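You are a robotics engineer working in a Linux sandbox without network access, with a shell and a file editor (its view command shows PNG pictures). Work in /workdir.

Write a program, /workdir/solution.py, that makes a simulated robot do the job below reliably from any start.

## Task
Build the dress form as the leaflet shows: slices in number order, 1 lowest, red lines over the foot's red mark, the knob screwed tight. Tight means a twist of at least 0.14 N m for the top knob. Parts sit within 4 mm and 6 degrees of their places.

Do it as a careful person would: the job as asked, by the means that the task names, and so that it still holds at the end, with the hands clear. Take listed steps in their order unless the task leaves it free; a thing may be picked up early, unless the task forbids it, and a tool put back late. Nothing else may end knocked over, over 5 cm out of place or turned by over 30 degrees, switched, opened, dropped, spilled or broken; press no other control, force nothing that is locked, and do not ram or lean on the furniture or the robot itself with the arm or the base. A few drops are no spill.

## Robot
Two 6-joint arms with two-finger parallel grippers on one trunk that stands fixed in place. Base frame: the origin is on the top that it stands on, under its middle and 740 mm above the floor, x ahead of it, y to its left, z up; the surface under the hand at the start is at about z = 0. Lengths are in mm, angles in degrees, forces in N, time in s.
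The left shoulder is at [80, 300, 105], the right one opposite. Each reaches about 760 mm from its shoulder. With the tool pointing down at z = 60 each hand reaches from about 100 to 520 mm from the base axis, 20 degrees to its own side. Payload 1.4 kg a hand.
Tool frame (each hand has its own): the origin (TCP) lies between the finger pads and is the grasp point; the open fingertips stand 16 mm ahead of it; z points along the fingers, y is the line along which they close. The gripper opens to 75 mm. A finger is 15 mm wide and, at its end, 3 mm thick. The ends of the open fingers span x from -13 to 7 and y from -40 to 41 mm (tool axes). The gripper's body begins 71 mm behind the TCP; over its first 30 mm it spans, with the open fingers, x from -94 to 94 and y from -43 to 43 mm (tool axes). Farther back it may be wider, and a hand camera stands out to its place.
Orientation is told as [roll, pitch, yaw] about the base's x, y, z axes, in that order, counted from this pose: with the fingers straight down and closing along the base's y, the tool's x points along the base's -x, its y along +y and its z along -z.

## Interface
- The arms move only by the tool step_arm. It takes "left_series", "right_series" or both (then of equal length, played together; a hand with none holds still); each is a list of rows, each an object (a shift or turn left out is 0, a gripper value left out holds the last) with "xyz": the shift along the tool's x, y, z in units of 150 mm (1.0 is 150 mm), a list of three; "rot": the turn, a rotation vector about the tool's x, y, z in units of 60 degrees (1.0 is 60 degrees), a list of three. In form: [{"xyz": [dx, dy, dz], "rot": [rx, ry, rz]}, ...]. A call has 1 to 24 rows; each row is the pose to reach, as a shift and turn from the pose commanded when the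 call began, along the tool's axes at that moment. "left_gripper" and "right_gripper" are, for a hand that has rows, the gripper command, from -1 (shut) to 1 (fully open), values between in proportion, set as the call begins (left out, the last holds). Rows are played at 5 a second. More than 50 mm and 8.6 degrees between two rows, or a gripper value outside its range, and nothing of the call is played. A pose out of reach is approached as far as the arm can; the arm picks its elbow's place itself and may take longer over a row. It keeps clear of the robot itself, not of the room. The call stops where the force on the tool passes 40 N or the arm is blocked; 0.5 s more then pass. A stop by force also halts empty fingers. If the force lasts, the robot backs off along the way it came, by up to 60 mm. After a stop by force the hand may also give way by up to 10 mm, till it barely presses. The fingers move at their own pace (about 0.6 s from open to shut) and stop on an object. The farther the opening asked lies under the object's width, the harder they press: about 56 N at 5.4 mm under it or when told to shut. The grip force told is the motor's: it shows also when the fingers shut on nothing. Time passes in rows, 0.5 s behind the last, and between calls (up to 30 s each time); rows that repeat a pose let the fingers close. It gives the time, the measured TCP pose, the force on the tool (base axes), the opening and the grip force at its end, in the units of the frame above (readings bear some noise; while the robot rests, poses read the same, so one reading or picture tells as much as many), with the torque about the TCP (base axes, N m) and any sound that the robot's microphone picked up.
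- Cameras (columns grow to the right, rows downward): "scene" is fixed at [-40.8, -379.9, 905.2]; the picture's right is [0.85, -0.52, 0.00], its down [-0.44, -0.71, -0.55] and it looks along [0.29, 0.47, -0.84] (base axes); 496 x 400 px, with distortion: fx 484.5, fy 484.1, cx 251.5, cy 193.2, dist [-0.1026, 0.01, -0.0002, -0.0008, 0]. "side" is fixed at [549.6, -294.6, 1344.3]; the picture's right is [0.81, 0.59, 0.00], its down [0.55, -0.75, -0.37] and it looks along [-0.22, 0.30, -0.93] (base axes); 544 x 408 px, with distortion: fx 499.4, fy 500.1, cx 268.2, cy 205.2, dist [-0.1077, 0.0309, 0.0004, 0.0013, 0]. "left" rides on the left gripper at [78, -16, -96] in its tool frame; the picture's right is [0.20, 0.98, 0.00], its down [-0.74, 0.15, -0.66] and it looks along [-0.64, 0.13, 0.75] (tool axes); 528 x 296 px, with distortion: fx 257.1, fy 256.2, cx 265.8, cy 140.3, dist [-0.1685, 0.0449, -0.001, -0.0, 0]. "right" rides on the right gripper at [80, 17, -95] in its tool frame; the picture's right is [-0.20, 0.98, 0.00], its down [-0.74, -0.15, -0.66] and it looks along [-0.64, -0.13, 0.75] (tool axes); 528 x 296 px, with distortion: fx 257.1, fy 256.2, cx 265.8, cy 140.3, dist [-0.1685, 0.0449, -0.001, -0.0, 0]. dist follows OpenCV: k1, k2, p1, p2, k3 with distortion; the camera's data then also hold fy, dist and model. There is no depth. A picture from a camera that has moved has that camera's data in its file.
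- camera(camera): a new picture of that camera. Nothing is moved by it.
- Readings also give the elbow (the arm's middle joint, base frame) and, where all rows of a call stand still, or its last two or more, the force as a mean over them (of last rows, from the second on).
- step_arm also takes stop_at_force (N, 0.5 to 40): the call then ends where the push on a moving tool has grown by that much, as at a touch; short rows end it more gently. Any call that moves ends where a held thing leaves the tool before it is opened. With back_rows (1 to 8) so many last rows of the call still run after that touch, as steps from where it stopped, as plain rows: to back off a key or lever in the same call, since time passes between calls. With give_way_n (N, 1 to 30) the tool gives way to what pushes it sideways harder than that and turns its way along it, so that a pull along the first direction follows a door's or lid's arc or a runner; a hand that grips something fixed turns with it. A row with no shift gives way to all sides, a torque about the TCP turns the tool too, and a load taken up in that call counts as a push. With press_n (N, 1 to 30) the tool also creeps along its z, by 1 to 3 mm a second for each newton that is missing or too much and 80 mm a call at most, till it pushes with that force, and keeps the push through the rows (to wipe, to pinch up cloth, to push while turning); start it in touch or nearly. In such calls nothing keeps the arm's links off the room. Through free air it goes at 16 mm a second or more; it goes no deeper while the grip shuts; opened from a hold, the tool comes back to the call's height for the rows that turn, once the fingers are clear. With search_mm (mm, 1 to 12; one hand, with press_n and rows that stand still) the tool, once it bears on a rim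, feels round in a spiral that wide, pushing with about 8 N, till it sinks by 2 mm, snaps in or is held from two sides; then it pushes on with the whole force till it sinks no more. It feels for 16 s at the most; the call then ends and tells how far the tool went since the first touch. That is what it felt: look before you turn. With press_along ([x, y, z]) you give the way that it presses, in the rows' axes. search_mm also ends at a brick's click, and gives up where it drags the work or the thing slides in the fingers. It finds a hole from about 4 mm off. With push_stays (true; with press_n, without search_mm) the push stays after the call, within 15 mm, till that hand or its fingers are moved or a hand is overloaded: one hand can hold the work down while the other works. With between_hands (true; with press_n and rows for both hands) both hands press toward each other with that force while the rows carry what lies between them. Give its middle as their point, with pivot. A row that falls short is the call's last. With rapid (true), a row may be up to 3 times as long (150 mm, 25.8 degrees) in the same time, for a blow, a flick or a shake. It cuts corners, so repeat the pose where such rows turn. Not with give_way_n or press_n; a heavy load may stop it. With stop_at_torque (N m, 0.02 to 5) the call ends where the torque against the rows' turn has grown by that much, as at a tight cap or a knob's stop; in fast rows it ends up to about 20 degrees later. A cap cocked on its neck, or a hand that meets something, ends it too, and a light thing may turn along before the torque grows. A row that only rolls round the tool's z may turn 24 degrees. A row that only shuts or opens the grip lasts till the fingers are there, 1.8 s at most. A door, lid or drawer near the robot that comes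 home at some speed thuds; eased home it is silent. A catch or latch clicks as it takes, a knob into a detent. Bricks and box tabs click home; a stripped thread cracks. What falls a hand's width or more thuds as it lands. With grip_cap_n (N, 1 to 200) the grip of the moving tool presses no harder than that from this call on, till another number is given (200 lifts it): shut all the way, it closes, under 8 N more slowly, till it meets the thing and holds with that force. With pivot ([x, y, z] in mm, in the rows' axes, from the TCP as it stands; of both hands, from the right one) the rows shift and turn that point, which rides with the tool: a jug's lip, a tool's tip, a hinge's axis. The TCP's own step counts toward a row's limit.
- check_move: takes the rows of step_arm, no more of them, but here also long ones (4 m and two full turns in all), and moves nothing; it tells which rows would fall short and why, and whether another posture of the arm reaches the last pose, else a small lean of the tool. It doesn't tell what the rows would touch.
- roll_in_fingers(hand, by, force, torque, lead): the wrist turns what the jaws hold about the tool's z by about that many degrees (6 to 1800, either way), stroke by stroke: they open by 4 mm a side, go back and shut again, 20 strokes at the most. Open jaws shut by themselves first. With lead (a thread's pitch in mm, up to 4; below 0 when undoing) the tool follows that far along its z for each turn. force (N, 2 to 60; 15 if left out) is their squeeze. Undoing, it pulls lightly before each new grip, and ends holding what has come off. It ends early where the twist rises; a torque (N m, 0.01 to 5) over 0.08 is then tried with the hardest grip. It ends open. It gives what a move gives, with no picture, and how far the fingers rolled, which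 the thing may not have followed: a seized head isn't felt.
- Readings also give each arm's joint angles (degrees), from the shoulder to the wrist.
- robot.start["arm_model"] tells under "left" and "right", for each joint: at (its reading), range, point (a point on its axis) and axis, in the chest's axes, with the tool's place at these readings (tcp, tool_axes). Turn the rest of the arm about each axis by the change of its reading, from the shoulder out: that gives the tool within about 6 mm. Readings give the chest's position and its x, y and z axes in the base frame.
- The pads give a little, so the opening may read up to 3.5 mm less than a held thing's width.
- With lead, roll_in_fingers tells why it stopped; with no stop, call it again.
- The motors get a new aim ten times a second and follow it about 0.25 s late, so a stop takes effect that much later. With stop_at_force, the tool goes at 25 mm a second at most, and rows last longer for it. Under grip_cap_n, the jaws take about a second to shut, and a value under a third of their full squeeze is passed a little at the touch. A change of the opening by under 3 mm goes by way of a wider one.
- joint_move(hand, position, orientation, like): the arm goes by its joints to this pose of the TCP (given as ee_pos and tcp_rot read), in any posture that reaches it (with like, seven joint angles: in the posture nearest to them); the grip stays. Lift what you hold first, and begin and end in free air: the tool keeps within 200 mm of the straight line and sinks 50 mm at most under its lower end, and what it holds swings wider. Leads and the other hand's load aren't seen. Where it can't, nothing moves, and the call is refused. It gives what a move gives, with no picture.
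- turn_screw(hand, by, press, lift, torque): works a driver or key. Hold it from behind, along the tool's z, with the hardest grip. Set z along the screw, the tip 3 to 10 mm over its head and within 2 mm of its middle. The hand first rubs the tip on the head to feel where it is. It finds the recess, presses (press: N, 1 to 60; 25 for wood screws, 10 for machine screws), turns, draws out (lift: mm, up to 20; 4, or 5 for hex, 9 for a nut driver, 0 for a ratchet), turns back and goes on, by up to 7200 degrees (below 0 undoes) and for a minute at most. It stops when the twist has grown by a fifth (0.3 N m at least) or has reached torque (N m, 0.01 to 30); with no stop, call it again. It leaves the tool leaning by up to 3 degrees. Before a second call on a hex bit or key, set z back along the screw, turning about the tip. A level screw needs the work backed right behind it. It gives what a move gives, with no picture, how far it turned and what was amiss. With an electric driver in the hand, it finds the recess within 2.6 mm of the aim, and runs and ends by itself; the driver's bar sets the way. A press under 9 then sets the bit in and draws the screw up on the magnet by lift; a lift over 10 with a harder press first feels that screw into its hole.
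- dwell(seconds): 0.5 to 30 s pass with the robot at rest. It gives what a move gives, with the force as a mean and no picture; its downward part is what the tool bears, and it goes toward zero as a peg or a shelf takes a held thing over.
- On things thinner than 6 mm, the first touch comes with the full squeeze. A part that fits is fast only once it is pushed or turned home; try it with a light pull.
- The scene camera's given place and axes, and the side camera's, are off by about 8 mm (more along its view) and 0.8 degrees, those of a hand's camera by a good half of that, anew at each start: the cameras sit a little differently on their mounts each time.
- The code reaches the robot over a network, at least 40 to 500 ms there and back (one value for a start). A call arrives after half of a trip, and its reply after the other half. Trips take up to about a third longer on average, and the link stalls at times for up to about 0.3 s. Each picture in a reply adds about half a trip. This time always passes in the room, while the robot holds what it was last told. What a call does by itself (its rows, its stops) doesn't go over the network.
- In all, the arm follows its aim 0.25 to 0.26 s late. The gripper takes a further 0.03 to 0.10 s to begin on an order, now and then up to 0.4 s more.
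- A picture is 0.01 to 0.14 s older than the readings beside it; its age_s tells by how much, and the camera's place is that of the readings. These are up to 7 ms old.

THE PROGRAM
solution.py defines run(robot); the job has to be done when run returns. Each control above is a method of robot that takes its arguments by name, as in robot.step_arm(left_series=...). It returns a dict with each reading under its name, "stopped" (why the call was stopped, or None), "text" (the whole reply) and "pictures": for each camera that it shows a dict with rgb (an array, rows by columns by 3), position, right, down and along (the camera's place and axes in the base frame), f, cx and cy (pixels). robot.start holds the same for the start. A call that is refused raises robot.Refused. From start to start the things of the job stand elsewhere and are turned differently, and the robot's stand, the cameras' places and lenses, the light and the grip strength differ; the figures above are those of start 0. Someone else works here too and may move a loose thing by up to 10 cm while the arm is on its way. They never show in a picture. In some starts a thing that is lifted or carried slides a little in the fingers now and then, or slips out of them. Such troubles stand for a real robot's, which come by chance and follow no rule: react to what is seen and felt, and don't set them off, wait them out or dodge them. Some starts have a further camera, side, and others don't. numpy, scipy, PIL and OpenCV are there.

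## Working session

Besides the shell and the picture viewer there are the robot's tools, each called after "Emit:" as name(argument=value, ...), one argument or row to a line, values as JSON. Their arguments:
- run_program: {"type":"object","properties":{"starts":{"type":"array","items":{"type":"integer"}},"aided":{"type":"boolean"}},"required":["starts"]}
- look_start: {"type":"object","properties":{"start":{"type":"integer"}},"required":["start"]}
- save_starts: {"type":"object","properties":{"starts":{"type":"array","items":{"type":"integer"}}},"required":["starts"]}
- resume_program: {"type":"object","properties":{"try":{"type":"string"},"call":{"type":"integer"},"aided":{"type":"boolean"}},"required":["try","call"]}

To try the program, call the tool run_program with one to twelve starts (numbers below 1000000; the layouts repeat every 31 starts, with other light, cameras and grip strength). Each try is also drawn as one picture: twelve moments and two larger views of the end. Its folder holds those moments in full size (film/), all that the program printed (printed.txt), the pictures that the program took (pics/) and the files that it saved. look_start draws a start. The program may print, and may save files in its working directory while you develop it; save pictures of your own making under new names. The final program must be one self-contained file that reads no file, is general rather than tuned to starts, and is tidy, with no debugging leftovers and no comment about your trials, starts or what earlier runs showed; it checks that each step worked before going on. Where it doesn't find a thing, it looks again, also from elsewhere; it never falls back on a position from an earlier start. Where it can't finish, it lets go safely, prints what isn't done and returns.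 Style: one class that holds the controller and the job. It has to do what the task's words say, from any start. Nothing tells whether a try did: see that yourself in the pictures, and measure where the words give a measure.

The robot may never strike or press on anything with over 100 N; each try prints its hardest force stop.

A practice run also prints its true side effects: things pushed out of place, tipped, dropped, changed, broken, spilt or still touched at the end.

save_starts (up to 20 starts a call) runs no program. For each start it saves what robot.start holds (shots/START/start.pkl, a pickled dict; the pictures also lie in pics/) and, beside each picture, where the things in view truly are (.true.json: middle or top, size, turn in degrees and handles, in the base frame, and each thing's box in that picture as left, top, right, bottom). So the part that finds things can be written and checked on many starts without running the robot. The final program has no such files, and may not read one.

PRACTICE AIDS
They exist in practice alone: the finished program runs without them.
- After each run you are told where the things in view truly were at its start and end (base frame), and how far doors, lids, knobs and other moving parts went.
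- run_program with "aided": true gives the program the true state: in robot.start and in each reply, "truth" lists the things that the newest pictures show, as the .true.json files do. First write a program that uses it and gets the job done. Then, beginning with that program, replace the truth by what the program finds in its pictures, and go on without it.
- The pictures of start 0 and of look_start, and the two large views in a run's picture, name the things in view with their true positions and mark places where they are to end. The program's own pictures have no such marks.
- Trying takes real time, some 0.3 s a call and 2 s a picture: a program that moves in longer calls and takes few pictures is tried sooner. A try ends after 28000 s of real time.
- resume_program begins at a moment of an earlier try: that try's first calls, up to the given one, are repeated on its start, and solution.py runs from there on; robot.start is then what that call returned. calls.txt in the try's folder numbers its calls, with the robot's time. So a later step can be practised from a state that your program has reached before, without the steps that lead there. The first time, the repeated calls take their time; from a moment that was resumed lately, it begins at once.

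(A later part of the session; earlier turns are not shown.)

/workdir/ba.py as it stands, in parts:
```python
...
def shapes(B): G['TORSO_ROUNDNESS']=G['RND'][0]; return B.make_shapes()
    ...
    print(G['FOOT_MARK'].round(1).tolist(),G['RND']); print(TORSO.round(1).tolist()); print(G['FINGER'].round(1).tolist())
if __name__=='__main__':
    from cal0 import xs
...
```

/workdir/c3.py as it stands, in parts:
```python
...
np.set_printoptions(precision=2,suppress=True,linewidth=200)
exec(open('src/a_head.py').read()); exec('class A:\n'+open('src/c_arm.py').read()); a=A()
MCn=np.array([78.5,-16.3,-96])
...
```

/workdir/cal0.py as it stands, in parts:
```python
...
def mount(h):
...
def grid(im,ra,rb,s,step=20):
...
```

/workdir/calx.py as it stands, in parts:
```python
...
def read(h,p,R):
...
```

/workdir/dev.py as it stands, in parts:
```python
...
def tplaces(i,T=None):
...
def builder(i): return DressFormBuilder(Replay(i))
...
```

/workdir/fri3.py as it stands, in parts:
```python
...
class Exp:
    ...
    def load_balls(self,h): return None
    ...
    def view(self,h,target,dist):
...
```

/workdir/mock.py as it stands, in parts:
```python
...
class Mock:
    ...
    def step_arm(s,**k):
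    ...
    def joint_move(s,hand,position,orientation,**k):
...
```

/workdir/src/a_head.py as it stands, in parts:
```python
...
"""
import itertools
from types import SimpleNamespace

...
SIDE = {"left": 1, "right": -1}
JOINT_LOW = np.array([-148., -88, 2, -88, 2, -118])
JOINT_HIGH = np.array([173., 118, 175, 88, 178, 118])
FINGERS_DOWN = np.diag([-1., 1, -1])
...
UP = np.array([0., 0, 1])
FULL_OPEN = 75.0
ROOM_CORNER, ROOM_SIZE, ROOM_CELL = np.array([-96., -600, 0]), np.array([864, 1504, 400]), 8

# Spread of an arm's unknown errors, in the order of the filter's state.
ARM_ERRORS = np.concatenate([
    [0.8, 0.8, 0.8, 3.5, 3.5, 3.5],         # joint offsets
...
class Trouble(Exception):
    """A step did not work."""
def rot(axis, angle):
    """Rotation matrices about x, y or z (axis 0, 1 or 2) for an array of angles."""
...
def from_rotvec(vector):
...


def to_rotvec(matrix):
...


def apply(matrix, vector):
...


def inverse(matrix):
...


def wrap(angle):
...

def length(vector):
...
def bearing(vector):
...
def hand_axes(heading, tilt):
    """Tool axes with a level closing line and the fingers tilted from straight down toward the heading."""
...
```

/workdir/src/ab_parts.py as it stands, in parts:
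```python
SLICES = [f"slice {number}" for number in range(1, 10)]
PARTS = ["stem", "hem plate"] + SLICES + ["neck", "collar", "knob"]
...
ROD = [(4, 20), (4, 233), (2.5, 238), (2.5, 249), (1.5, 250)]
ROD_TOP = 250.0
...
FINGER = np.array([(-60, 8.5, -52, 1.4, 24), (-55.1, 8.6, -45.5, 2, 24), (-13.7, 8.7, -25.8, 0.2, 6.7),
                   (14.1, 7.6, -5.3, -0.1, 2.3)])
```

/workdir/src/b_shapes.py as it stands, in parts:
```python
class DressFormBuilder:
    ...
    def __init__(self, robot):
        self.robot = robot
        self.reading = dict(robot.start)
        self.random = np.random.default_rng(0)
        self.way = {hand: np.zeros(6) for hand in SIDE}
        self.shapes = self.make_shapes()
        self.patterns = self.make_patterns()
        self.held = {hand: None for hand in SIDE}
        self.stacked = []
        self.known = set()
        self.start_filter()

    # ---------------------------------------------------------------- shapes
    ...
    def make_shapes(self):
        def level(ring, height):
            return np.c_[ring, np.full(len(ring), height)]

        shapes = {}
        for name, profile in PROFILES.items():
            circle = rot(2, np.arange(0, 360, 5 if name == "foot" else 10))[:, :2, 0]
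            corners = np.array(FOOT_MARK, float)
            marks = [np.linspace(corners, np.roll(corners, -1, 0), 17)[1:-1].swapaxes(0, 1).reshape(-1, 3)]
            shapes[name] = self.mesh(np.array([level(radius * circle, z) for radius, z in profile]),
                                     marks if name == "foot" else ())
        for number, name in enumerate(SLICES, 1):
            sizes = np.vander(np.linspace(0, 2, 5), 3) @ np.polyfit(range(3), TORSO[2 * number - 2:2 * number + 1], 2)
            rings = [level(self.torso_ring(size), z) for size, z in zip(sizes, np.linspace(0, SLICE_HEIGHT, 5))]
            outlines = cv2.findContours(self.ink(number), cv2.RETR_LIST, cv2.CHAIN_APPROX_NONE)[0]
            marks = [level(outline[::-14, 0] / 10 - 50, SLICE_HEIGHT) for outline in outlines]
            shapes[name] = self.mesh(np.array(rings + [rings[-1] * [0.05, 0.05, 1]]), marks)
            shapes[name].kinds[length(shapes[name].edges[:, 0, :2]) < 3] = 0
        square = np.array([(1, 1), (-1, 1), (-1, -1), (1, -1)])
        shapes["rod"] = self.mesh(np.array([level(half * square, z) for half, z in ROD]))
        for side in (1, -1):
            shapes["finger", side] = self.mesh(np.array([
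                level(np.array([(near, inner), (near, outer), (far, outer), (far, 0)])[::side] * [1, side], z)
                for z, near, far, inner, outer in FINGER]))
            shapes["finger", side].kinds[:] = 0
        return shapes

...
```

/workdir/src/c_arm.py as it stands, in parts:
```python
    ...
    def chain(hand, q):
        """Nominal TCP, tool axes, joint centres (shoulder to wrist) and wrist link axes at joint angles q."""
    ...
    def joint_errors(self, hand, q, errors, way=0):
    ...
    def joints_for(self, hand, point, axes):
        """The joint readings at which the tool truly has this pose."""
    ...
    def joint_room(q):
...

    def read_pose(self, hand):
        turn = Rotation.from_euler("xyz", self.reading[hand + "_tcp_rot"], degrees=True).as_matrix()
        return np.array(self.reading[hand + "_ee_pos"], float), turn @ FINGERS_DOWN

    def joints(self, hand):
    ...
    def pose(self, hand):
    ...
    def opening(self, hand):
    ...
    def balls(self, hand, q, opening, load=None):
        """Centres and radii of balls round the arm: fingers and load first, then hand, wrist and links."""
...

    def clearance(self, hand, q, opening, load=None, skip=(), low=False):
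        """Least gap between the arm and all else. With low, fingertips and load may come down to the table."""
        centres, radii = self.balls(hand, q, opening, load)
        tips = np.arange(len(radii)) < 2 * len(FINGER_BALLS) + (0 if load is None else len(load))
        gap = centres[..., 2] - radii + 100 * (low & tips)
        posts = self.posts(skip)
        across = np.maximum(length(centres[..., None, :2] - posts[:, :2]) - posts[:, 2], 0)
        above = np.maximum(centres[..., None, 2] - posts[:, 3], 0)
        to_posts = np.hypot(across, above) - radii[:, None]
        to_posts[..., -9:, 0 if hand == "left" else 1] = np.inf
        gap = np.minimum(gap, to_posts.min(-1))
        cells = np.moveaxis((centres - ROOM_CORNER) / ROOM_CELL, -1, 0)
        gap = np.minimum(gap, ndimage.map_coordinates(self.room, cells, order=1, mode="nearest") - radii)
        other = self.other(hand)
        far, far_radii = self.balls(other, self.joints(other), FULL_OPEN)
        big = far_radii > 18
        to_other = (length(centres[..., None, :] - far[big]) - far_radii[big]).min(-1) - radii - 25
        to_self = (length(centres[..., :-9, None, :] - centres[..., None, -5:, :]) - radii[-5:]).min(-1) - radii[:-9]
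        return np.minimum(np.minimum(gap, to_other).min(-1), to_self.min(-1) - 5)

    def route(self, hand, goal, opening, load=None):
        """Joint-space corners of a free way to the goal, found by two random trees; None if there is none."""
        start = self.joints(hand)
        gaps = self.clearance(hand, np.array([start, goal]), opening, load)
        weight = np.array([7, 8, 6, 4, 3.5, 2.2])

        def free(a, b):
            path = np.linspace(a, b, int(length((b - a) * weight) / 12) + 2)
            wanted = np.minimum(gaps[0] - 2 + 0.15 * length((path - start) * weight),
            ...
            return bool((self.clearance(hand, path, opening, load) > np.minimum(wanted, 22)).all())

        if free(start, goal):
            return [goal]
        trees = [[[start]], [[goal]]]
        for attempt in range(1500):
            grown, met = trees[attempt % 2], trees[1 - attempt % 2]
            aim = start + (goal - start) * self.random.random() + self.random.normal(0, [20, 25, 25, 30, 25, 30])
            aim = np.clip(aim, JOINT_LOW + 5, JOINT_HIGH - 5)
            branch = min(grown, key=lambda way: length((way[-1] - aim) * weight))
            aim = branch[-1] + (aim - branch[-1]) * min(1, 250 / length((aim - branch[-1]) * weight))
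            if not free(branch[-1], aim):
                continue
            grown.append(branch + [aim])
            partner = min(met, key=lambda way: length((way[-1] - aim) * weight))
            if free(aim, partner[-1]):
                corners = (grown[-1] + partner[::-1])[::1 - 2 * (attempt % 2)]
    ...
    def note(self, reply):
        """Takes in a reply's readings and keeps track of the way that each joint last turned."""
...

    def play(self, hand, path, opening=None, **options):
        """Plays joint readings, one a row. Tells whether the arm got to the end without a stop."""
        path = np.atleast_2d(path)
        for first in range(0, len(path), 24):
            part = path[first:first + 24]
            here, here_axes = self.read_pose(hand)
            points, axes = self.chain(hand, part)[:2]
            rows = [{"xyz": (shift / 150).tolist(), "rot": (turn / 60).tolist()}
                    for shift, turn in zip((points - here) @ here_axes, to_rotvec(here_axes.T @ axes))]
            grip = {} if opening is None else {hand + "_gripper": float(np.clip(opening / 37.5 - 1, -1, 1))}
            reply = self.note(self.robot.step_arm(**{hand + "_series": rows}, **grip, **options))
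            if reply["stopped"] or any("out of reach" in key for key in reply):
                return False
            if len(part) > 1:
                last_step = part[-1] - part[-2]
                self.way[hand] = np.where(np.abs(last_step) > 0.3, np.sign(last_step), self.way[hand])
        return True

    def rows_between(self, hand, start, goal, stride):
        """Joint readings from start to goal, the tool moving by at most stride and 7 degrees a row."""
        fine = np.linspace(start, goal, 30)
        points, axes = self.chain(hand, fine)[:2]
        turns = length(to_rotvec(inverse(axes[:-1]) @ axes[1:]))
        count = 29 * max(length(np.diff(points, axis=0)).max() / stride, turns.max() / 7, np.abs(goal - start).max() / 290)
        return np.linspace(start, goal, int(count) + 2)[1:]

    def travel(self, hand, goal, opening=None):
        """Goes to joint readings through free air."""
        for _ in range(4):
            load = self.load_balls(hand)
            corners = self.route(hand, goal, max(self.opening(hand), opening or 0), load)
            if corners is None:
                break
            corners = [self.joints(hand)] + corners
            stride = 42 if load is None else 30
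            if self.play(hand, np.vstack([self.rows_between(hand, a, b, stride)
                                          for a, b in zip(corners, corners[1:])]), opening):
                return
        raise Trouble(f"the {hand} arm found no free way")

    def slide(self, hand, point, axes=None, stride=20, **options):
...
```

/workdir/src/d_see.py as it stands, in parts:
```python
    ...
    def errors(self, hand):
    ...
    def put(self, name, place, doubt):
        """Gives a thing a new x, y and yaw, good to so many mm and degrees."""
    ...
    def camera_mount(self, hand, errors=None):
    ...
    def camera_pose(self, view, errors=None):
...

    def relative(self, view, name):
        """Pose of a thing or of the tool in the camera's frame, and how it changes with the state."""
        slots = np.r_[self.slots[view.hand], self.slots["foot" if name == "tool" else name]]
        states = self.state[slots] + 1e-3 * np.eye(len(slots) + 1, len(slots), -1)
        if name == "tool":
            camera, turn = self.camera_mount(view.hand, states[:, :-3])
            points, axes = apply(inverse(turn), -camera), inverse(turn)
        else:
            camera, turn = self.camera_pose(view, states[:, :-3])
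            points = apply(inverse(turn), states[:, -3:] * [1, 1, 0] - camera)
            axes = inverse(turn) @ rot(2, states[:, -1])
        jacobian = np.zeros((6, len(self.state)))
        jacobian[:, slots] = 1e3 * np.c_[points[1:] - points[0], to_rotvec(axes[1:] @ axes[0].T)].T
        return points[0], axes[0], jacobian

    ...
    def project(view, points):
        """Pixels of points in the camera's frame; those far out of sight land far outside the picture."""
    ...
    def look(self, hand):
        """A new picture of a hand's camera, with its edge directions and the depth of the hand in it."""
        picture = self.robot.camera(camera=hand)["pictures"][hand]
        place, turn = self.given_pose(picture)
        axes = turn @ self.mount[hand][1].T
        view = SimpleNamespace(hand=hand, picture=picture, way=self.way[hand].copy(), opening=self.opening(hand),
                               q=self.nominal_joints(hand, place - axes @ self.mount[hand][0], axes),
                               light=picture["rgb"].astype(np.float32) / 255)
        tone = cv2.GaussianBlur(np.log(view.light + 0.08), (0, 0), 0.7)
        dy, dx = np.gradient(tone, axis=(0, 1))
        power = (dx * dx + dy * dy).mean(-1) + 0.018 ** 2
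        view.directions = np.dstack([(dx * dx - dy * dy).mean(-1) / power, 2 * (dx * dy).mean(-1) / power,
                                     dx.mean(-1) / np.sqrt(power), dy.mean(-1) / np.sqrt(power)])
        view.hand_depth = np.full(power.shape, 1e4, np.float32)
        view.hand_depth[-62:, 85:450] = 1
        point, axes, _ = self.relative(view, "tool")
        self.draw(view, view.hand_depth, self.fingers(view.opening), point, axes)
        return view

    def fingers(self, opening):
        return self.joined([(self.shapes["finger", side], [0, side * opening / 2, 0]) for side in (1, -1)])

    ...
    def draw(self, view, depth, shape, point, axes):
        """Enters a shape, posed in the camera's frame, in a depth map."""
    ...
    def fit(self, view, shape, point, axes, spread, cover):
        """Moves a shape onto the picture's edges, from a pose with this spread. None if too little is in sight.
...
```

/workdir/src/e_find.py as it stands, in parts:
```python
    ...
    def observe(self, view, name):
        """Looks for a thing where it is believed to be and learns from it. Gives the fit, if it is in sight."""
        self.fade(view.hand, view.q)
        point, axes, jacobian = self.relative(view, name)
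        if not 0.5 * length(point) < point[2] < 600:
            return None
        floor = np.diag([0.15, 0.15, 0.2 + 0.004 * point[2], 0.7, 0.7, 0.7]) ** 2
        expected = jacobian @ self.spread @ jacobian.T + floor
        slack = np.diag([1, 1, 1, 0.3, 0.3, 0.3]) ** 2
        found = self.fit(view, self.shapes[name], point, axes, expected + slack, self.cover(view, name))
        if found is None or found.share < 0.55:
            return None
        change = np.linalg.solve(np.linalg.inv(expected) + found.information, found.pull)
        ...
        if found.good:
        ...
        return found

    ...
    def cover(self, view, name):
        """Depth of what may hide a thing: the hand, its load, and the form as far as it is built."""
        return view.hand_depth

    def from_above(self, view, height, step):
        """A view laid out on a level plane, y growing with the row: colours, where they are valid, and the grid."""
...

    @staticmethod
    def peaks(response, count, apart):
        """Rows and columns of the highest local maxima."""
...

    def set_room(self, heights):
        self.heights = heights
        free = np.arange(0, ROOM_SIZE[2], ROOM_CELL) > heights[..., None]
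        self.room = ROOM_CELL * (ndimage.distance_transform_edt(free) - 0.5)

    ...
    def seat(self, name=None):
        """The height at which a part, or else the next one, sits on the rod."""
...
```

View /workdir/v/a.png

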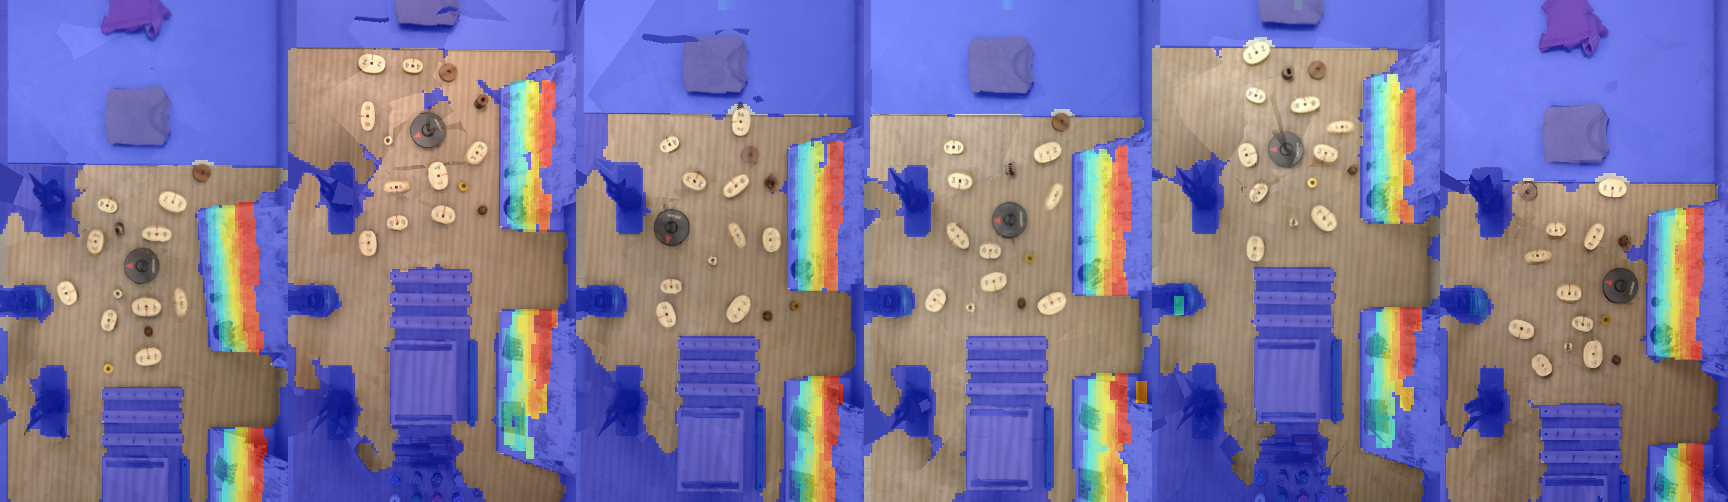

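```bash
cd /workdir && python3 - <<'E'
s=open('src/c_arm.py').read()
a=s.index("    @staticmethod\n    def joint_room"); b=s.index("    def read_pose")
s=s[:a]+'''    def joint_room(self, hand, q):
        """Degrees left to the nearest limit, of the readings or of the true angles."""
        true = q + self.joint_errors(hand, q, self.errors(hand))
        return np.minimum(np.minimum(q, true) - JOINT_LOW, JOINT_HIGH - np.maximum(q, true)).min(-1)

'''+s[b:]
s=s.replace('''        far, far_radii = self.balls(other, self.joints(other), FULL_OPEN)
''','''        far, far_radii = self.balls(other, self.joints(other) if other_at is None else other_at, FULL_OPEN)
''').replace("def clearance(self, hand, q, opening, load=None, skip=(), low=False):","def clearance(self, hand, q, opening, load=None, skip=(), low=False, other_at=None):")
s=s.replace('''    def route(self''','''    def margin(self, hand, points, axes, opening, skip=()):
        """The least room, in mm or half degrees, along paths of poses (the last axis), the other arm parked."""
        q = self.joints_for(hand, points, axes)
        margin = np.array(2 * (self.joint_room(hand, q).min(-1) - 2))
        reached = q[margin > 0]
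        gaps = [self.clearance(hand, reached[first:first + 200], opening, None, skip, True, PARKED).min(-1)
                for first in range(0, len(reached), 200)]
        margin[margin > 0] = np.minimum(margin[margin > 0], np.concatenate(gaps + [[]]))
        return margin

    def route(self''')
s=s.replace('''            aim = np.clip(aim, JOINT_LOW + 5, JOINT_HIGH - 5)''','''            aim = np.clip(aim, JOINT_LOW + 12, JOINT_HIGH - 12)''')
a=s.index("    def play(self")
s=s[:a]+'''    def play(self, hand, path, opening=None, **options):
        """Commands joint readings, one a row. Tells whether the arm got to the end without a stop."""
        path = np.atleast_2d(path)
        for first in range(0, len(path), 24):
            part = path[first:first + 24]
            here, here_axes = self.chain(hand, self.aim[hand])[:2]
            points, axes = self.chain(hand, part)[:2]
            rows = [{"xyz": (shift / 150).tolist(), "rot": (turn / 60).tolist()}
                    for shift, turn in zip((points - here) @ here_axes, to_rotvec(here_axes.T @ axes))]
            grip = {} if opening is None else {hand + "_gripper": float(np.clip(opening / 37.5 - 1, -1, 1))}
            reply = self.note(self.robot.step_arm(**{hand + "_series": rows}, **grip, **options))
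            if reply["stopped"] or any("out of reach" in key for key in reply):
                self.aim[hand] = self.joints(hand)
                self.aim_lost.add(hand)
                return False
            self.aim[hand] = part[-1]
            if len(part) > 1:
                last_step = part[-1] - part[-2]
                self.way[hand] = np.where(np.abs(last_step) > 0.3, np.sign(last_step), self.way[hand])
        return True

    def rows_between(self, hand, start, goal, stride):
        """Joint readings from start to goal, the tool moving by at most stride and 7 degrees a row."""
        fine = np.linspace(start, goal, 30)
        points, axes = self.chain(hand, fine)[:2]
        turns = length(to_rotvec(inverse(axes[:-1]) @ axes[1:]))
        count = 29 * max(length(np.diff(points, axis=0)).max() / stride, turns.max() / 7, np.abs(goal - start).max() / 290)
        return np.linspace(start, goal, int(count) + 2)[1:]

    def travel(self, hand, goal, opening=None):
        """Goes to joint readings through free air."""
        for _ in range(3):
            load = self.load_balls(hand)
            corners = self.route(hand, goal, max(self.opening(hand), opening or 0), load)
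            if corners is None:
                break
            corners = [self.aim[hand]] + corners
            path = [self.rows_between(hand, a, b, 42 if load is None else 30) for a, b in zip(corners, corners[1:])]
            arrived = self.play(hand, np.vstack(path), opening)
            self.feel_load(hand)
            if arrived:
                if hand in self.aim_lost:
                    self.renew_aim(hand)
                return
        raise Trouble(f"the {hand} arm found no free way")

    def renew_aim(self, hand):
        """After a stop the commanded pose is known only roughly; a joint move sets it outright."""
        point, axes = self.chain(hand, self.aim[hand])[:2]
        angles = Rotation.from_matrix(axes @ FINGERS_DOWN).as_euler("xyz", degrees=True)
        with contextlib.suppress(self.robot.Refused):
            self.note(self.robot.joint_move(hand=hand, position=point.tolist(), orientation=angles.tolist(),
                                            like=list(self.reading[hand + "_joint angles"])))
            self.aim_lost.discard(hand)

    def slide(self, hand, point, axes=None, stride=15, lag=0.6, **options):
        """Moves the tool along a straight line, the command leading each joint by its lag, up to so many degrees."""
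        here, here_axes = self.pose(hand)
        turn = np.zeros(3) if axes is None else to_rotvec(here_axes.T @ axes)
        count = int(max(length(point - here) / stride, length(turn) / 5)) + 1
        parts = np.arange(count + 1)[:, None] / count
        path = self.joints_for(hand, here + parts * (point - here), here_axes @ from_rotvec(parts * turn))
        path += self.joints(hand) - path[0]
        if self.joint_room(hand, path[1:]).min() < -1.5:
            raise Trouble(f"a pose is out of the {hand} arm's reach")
        step = path[-1] - path[max(count - 3, 0)]
        way = np.sign(step) * (np.abs(step) > 0.03)
        lead = np.clip(self.aim[hand] - path[0], -lag, lag)
        lead += way * np.clip(0.15 - way * lead, 0, 0.35)
        first = self.rows_between(hand, self.aim[hand], path[1] + lead, 40)
        arrived = self.play(hand, np.vstack([first, path[2:] + lead]), **options)
        self.feel_load(hand)
        return arrived

    def settle(self, hand, point, axes, within=0.5, lag=1.0):
        """Corrects the pose until friction leaves no more than a small error."""
        for _ in range(4):
            here, here_axes = self.pose(hand)
            if length(point - here) < within and length(to_rotvec(here_axes.T @ axes)) < 0.8:
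                break
            self.slide(hand, point, axes, lag=lag)

    def grip(self, hand, opening, force=200):
        """Sets the fingers, the arm at rest, and waits for them."""
        self.play(hand, [self.aim[hand]] * (4 if force == 200 else 6), opening, grip_cap_n=force)

    def rise(self, hand, height):
        """Lifts the tool straight up, tilting it outward no more than the arm needs."""
        here, axes = self.pose(hand)
        radial = rot(2, self.radial(hand, here))
        leans = radial @ rot(1, -np.arange(70.0)) @ radial.T @ axes
        path = [self.aim[hand]]
        for z in np.linspace(here[2], height, int((height - here[2]) / 20) + 2)[1:]:
            q = self.joints_for(hand, np.r_[here[:2], z], leans)
            goal = q[np.argmax(np.minimum(self.joint_room(hand, q), 10))]
            path.extend(self.rows_between(hand, path[-1], goal, 30))
        self.play(hand, path[1:])

    def use(self, hand):
        """Gets the other arm out of this one's way."""
        if length(self.aim[self.other(hand)] - PARKED) > 3:
            self.travel(self.other(hand), PARKED)

    @staticmethod
    def radial(hand, point):
        return bearing(point[..., :2] - [60, 300 * SIDE[hand]])

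    @staticmethod
    def other(hand):
        return "left" if hand == "right" else "right"
'''
open('src/c_arm.py','w').write(s)

s=open('src/a_head.py').read()
s=s.replace("import itertools\n","import contextlib\nimport itertools\n")
s=s.replace('''
# Spread of an arm's''','''
# Joint angles that keep an arm out of the way, and those from which its camera overlooks the table.
PARKED = np.array([-60., -30, 90, 60, 90, 0])
SURVEY = np.array([
    [45, -10, 85, 76, 60, 100], [25, 5, 69, 76, 45, 95], [0, -12, 93, 76, 45, 105], [-25, 5, 73, 76, 40, 100],
    [-50, -10, 88, 76, 45, 95], [-75, 10, 68, 76, 40, 100], [-60, -5, 83, 76, 135, -105],
    [-40, 10, 65, 76, 135, -100], [-15, -10, 88, 76, 135, -100], [10, 5, 69, 76, 140, -95],
    [35, -5, 83, 76, 135, -105], [55, 10, 66, 76, 135, -100]], float)

# Spread of an arm's''')
open('src/a_head.py','w').write(s)

s=open('src/b_shapes.py').read()
s=s.replace('''        self.way = {hand: np.zeros(6) for hand in SIDE}
''','''        self.way = {hand: np.zeros(6) for hand in SIDE}
        self.aim = {hand: self.joints(hand) for hand in SIDE}
        self.aim_lost = set()
''').replace('''        self.known = set()
''','''        self.known = set()
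        self.builder = self.table = self.room = None
''')
s=s.replace("level(half * square, z) for half, z in ROD","level(half * square, z - ROD_TOP) for half, z in ROD")
open('src/b_shapes.py','w').write(s)

s=open('src/d_see.py').read()
a=s.index("    def relative("); b=s.index("        jacobian = np.zeros((6")
s=s[:a]+'''    def relative(self, view, name):
        """Pose of a thing or of the tool in the camera's frame, and how it changes with the state."""
        on_foot = name in ["tool", "rod"] + self.stacked
        slots = np.r_[self.slots[view.hand], self.slots["foot" if on_foot else name]]
        states = self.state[slots] + 1e-3 * np.eye(len(slots) + 1, len(slots), -1)
        if name == "tool":
            camera, turn = self.camera_mount(view.hand, states[:, :-3])
            points, axes = apply(inverse(turn), -camera), inverse(turn)
        else:
            height = ROD_TOP if name == "rod" else self.seat(name) if on_foot else 0
            camera, turn = self.camera_pose(view, states[:, :-3])
            points = apply(inverse(turn), states[:, -3:] * [1, 1, 0] + height * UP - camera)
            axes = inverse(turn) @ rot(2, states[:, -1])
'''+s[b:]
s=s.replace('''        self.draw(view, view.hand_depth, self.fingers(view.opening), point, axes)
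        return view''','''        self.draw(view, view.hand_depth, self.fingers(view.opening), point, axes)
        view.finger_depth, held = view.hand_depth.copy(), self.held[hand]
        if held:
            self.draw(view, view.hand_depth, self.shapes[held.name], held.point, held.axes)
        return view''')
open('src/d_see.py','w').write(s)

s=open('src/e_find.py').read()
s=s.replace('''        return view.hand_depth

''','''        depth = view.hand_depth.copy()
        for other in ["foot", "rod"] + self.stacked if "foot" in self.known else []:
            if other != name:
                self.draw(view, depth, self.shapes[other], *self.relative(view, other)[:2])
        return depth

''')
s=s.replace('''        found = self.fit(view, self.shapes[name], point, axes, expected + slack, self.cover(view, name))
        if found is None or found.share < 0.55:''','''        found = self.fit(view, self.shapes[name], point, axes, expected + slack, self.cover(view, name))
        if found is None or found.share < (0.55 if name in self.known - set(self.stacked) else 0.12):''')
s=s.replace('''        if not 0.5 * length(point) < point[2] < 600:
            return None''','''        if not (0.5 * length(point) < point[2] < 600 and length(self.project(view, point) - [264, 148]) < 290):
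            return None''')
s=s.replace("        self.heights = heights\n","").replace('''    def set_room(self, heights):
''','''    def set_room(self, heights):
        self.heights = heights
''')
open('src/e_find.py','w').write(s)
E
cat > src/f_plan.py <<'E'

    # ---------------------------------------------------------------- planning

    def grip_line(self, name):
        """A part's width between the pads, and the middle of that width along its y."""
        across = self.shapes[name].faces[..., 1]
        return np.ptp(across), (across.max() + across.min()) / 2

    def open_for(self, name):
        return min(self.grip_line(name)[0] + 18, FULL_OPEN)

    def grasp_pose(self, name, place, turn, tilt, height=0):
        """The tool's pose to grip a part at a place, heading so many degrees from the part's yaw."""
        yaw, turn, tilt, height = np.broadcast_arrays(place[..., 2], turn, tilt, height)
        axes = hand_axes(yaw + turn, tilt)
        tip = -apply(axes, [FINGER[-1, 1], 0, FINGER[-1, 0]])[..., 2]
        middle = place * [1, 1, 0] + apply(rot(2, yaw), [0, self.grip_line(name)[1], 0])
        lift = tip + height + TIP_HEIGHTS.get(name, 2.0)
        return middle - apply(rot(2, yaw + turn), [2.5, 0, 0]) + lift[..., None] * UP, axes

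    def pick_margin(self, hand, name, place, turn, tilt):
        """The room to come in along the fingers, grip and lift a part; putting it down needs the same."""
        point, axes = self.grasp_pose(name, place, turn, tilt)
        back = -APPROACH * axes[..., 2]
        points = np.stack([point, point + back / 3, point + back, point + APPROACH * UP], -2)
        return self.margin(hand, points, axes[..., None, :, :], self.open_for(name), [name])

    def rod_margin(self, hand, name, foot, turn, tilt):
        """The room to bring a part over the rod and down it."""
        heights = np.array([ROD_TOP + 15, max(self.seat(name), ROD_TOP - 85)])
        points, axes = self.grasp_pose(name, foot[..., None, :], np.asarray(turn)[..., None],
                                       np.asarray(tilt)[..., None], heights)
        return self.margin(hand, points, axes, self.open_for(name), [name, "foot"])

    @staticmethod
    def turns(name, step=10):
        """A slice is gripped across its depth, a turned part from any side."""
        return np.arange(0, 360, 180 if name in SLICES else step)

    def rod_grasps(self, hand, name, places, foot, step=10):
        """Margins by place, turn and tilt of the grips with which a part can also go on the rod."""
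        turns = self.turns(name, step)[:, None]
        at_rod = self.rod_margin(hand, name, foot, turns, ROD_TILTS)
        at_rod = at_rod if name in SLICES else at_rod.max(0)
        return np.minimum(self.pick_margin(hand, name, places[..., None, None, :], turns, ROD_TILTS), at_rod)

    def plan_grasp(self, name):
        """A turn and tilt for the building hand to take a part straight to the rod, if there is one."""
        place, turns = self.state[self.slots[name]], self.turns(name)
        margins = self.rod_grasps(self.builder, name, place, self.state[self.slots["foot"]])
        aside = np.abs(wrap(place[2] + turns - self.radial(self.builder, place)))[:, None]
        turn, tilt = np.unravel_index(np.argmax(np.minimum(margins, 12) - aside / 60 - ROD_TILTS / 10), margins.shape)
        return (turns[turn], ROD_TILTS[tilt]) if margins[turn, tilt] > 2.5 else None

    def free_spots(self, name, gap):
        """Points on the table among the parts' places where a thing has this gap all round."""
        cells = np.argwhere(self.table > self.shapes[name].radius + 12)
        spots = ROOM_CORNER[:2] + ROOM_CELL * (cells + 0.5)
        posts = self.posts([name])
        posts[:, 2] += 35 * (posts[:, 3] > 100)
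        free = (length(spots[:, None] - posts[:, :2]) - posts[:, 2]).min(1) > self.shapes[name].radius + gap
        return spots[free & (length(spots[:, None] - self.first_places).min(1) < 130)]

    def plan_move(self, name):
        """A hand, turn, tilt and new place for a part, from where the building hand can take it to the rod."""
        place, turns = self.state[self.slots[name]], self.turns(name)
        spots = self.free_spots(name, 12)
        places = np.c_[spots[self.random.integers(len(spots), size=300)], self.random.uniform(0, 360, 300)]
        onward = self.rod_grasps(self.builder, name, places, self.state[self.slots["foot"]], 90).max((1, 2))
        best = np.argsort(-onward)[:120]
        places, onward, plans = places[best], onward[best], []
        for hand in self.fit_hands():
            margins = self.pick_margin(hand, name, place, turns[:, None], TABLE_TILTS)
            for flat in np.argsort(-np.minimum(margins, 12) + np.abs(TABLE_TILTS - 28) / 20, None)[:4]:
                turn, tilt = turns[flat // len(TABLE_TILTS)], TABLE_TILTS[flat % len(TABLE_TILTS)]
                room = np.minimum(self.pick_margin(hand, name, places, turn, tilt), min(margins.flat[flat], 10))
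                worth = (room + np.minimum(onward, 10) - 20 * (room < 2) - 8 * (onward < 4)
                         - length(places[:, :2] - place[:2]) / 100 - abs(tilt - 28) / 20)
                plans.append((worth.max(), room[np.argmax(worth)], hand, turn, tilt, places[np.argmax(worth)]))
        _, room, *plan = max(plans, key=lambda plan: plan[0])
        if room < -8:
            raise Trouble(f"no hand can get at the {name}")
        return plan

    def fit_hands(self):
        """The hands whose errors are known well enough to work with."""
        return [hand for hand in SIDE if np.sqrt(self.spread.diagonal()[self.slots[hand][3:6]]).max() < 1.5]

    def foot_grasp_pose(self, foot, turn, tilt, height=0):
        yaw, turn, tilt, height = np.broadcast_arrays(foot[..., 2], turn, tilt, height)
        return foot * [1, 1, 0] + (FOOT_GRIP_HEIGHT + height[..., None]) * UP, hand_axes(yaw + turn, tilt)

    def plan_foot(self):
        """Chooses the building hand, and a place and yaw for the foot at which that hand can work the rod."""
        foot = self.state[self.slots["foot"]]
        spots = self.free_spots("foot", 10)
        spots = spots[length(spots - foot[:2]) < 260]
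        spots = np.vstack([foot[:2], spots[self.random.permutation(len(spots))[:80]]])
        loose = [name for name in PARTS if name in self.known and name not in self.stacked]
        plans = []
        for hand in self.fit_hands():
            direct = {name: self.pick_margin(hand, name, self.state[self.slots[name]], self.turns(name, 30)[:, None],
                                             ROD_TILTS[1:3]).max(-1) > 3 for name in loose}
            for turn in (0, 180):
                yaws = self.radial(hand, spots)[:, None] - turn + np.array([-15, 0, 15])
                yaws = np.c_[np.full(len(spots), foot[2]), yaws]
                places = np.dstack([np.repeat(spots[:, None], 4, 1), yaws])
                room = self.rod_margin(hand, SLICES[0], places[..., None, :], turn, ROD_TILTS[1:3])
                moved, turned = length(spots - foot[:2])[:, None], np.abs(wrap(yaws - foot[2]))
                regrips = sum(not (ok[turn // 180] if name in SLICES else ok.any()) for name, ok in direct.items())
                worth = (2 * np.minimum(room, [4, 9]).mean(-1) - regrips - 4 * (moved > 0) - moved / 40
                         - 0.5 * (turned > 0) - turned / 120)
                plans.append((worth.max(), hand, places.reshape(-1, 3)[np.argmax(worth)]))
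        return max(plans, key=lambda plan: plan[0])[1:]

    def viewpoints(self, hand, target, distance, tilts):
        """Joint readings, with their headings, that show a point just beyond the fingertips."""
        heading, tilt = (grid.ravel() for grid in np.meshgrid(np.arange(-100, 101, 10), tilts))
        heading = heading + self.radial(hand, target)
        axes = hand_axes(heading, tilt)
        sight = self.mount[hand][0] + distance * np.array([-0.43, 0.1 * SIDE[hand], 0.897])
        points = (target - apply(axes, sight))[:, None]
        good = self.margin(hand, points, axes[:, None], FULL_OPEN) > 14
        good &= points[:, 0, 2] > 75
        return self.joints_for(hand, points[good, 0], axes[good]), heading[good]
E
cat >> src/ab_parts.py <<'E'

# Grips: how far over a part's base the fingertips end, the way in, and the tilts from straight down to try.
TIP_HEIGHTS = {"stem": 8.0, "hem plate": 1.0, "collar": 1.0}
FOOT_GRIP_HEIGHT = 215.0
APPROACH = 60.0
ROD_TILTS = np.array([32., 35, 38, 41, 44])
TABLE_TILTS = np.array([-10., 0, 10, 20, 28, 35, 42])
E
cat > t10.py <<'E'
from dev import *
def synth(i):
    B=builder(i); T=tplaces(i)
    for n in T: B.put(n,T[n],[.5,.5,.5])
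    B.spread[:84,:84]*=0.01
    X,Y=np.meshgrid(*[ROOM_CORNER[k]+np.arange(0,ROOM_SIZE[k],8)+4 for k in(0,1)],indexing='ij'); P=np.array([T[n][:2] for n in T])
    x0=max(500,T['foot'][0]+60,max(T[n][0]+25 for n in T if abs(T[n][1]-T['foot'][1])<150)); yc=np.mean([P[:,1].min(),P[:,1].max()])
    H=np.full(X.shape,-100.); leaf=(X>x0)&(abs(Y-yc-40)<200)&(length(np.dstack([X,Y])[:,:,None]-P).min(-1)>35); H[leaf]=np.clip((X[leaf]-x0+12)*1.9,45,266)
    H[(Y<P[:,1].min()-50)&(X>200)|(Y>P[:,1].max()+50)|(X<95)&(abs(abs(Y)-300)<100)]=45
    B.table=ndimage.distance_transform_edt(H<0)*8; B.set_room(H); B.first_places=P
    return B,T
if __name__=='__main__':
  for i in map(int,sys.argv[1:]):
    B,T=synth(i); t=time.time(); h,f=B.plan_foot(); B.builder=h; B.put('foot',f,[.5]*3); out=''
    for n in PARTS:
        if n not in T: out+=' ?'; B.stacked.append(n); continue
        for k in range(4):
            g=B.plan_grasp(n)
            if g: out+=' %d'%g[1]; break
            hh,tu,ti,pl=B.plan_move(n); B.put(n,pl,[.5]*3); out+=' '+hh[0].upper()+'>'
        B.stacked.append(n)
    print(i,h[0],'r %d moved %d turned %d'%(length(f[:2]-[60,300*SIDE[h]]),length(f[:2]-T['foot'][:2]),wrap(f[2]-T['foot'][2])),out,'%.0fs'%(time.time()-t),flush=True)
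E
(python3 t10.py $(seq 0 2 30) > v/o1.txt 2>&1 & sleep 1; python3 t10.py $(seq 1 2 30) > v/o2.txt 2>&1; wait); cat v/o1.txt v/o2.txt | sort -n
```

```text
                ~~~~~~~~~~~^^^
                ~~~~~~~~~~~^^^
    hh,tu,ti,pl=B.plan_move(n); B.put(n,pl,[.5]*3); out+=' '+hh[0].upper()+'>'
    hh,tu,ti,pl=B.plan_move(n); B.put(n,pl,[.5]*3); out+=' '+hh[0].upper()+'>'
    raise Trouble(f"no hand can get at the {name}")
    raise Trouble(f"no hand can get at the {name}")
  File "/workdir/t10.py", line 20, in <module>
  File "/workdir/t10.py", line 20, in <module>
  File "v/cur.py", line 1135, in plan_move
  File "v/cur.py", line 1135, in plan_move
Traceback (most recent call last):
Traceback (most recent call last):
dev.Trouble: no hand can get at the slice 5
dev.Trouble: no hand can get at the slice 6
```

```bash
cd /workdir; ls; wc -l src/*; cat build.py
```

```text
ba.py
base.py
bexp.py
build.py
c1.py
c2.py
c3.py
c4.py
cal0.pkl
cal0.py
calx.py
cam.py
cov.py
dev.py
exp.py
fri.py
fri2.py
fri3.py
g1.py
g2.py
g3.py
g4.py
gat.py
k0.py
k1.py
k2.py
kin.py
lay.py
laydraw.py
log.pkl
mock.py
mont.py
pics
runs
s1.py
shots
solution.py
src
start0
t1.py
t10.py
t2.py
t3.py
t4.py
t5.py
t6.py
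t7.py
t8.py
t9.py
v
  107 src/a_head.py
   59 src/ab_parts.py
  117 src/b_shapes.py
  285 src/c_arm.py
  233 src/d_see.py
  252 src/e_find.py
  125 src/f_plan.py
 1178 total
import sys,glob
parts=sorted(glob.glob('src/*.py'))
s=''.join(open(p).read() for p in parts)
if len(sys.argv)>1:
    s=s[:s.index('\ndef run(robot)')] if '\ndef run(robot)' in s else s
    s+='\n'+open(sys.argv[1]).read()
open('solution.py','w').write(s)
```

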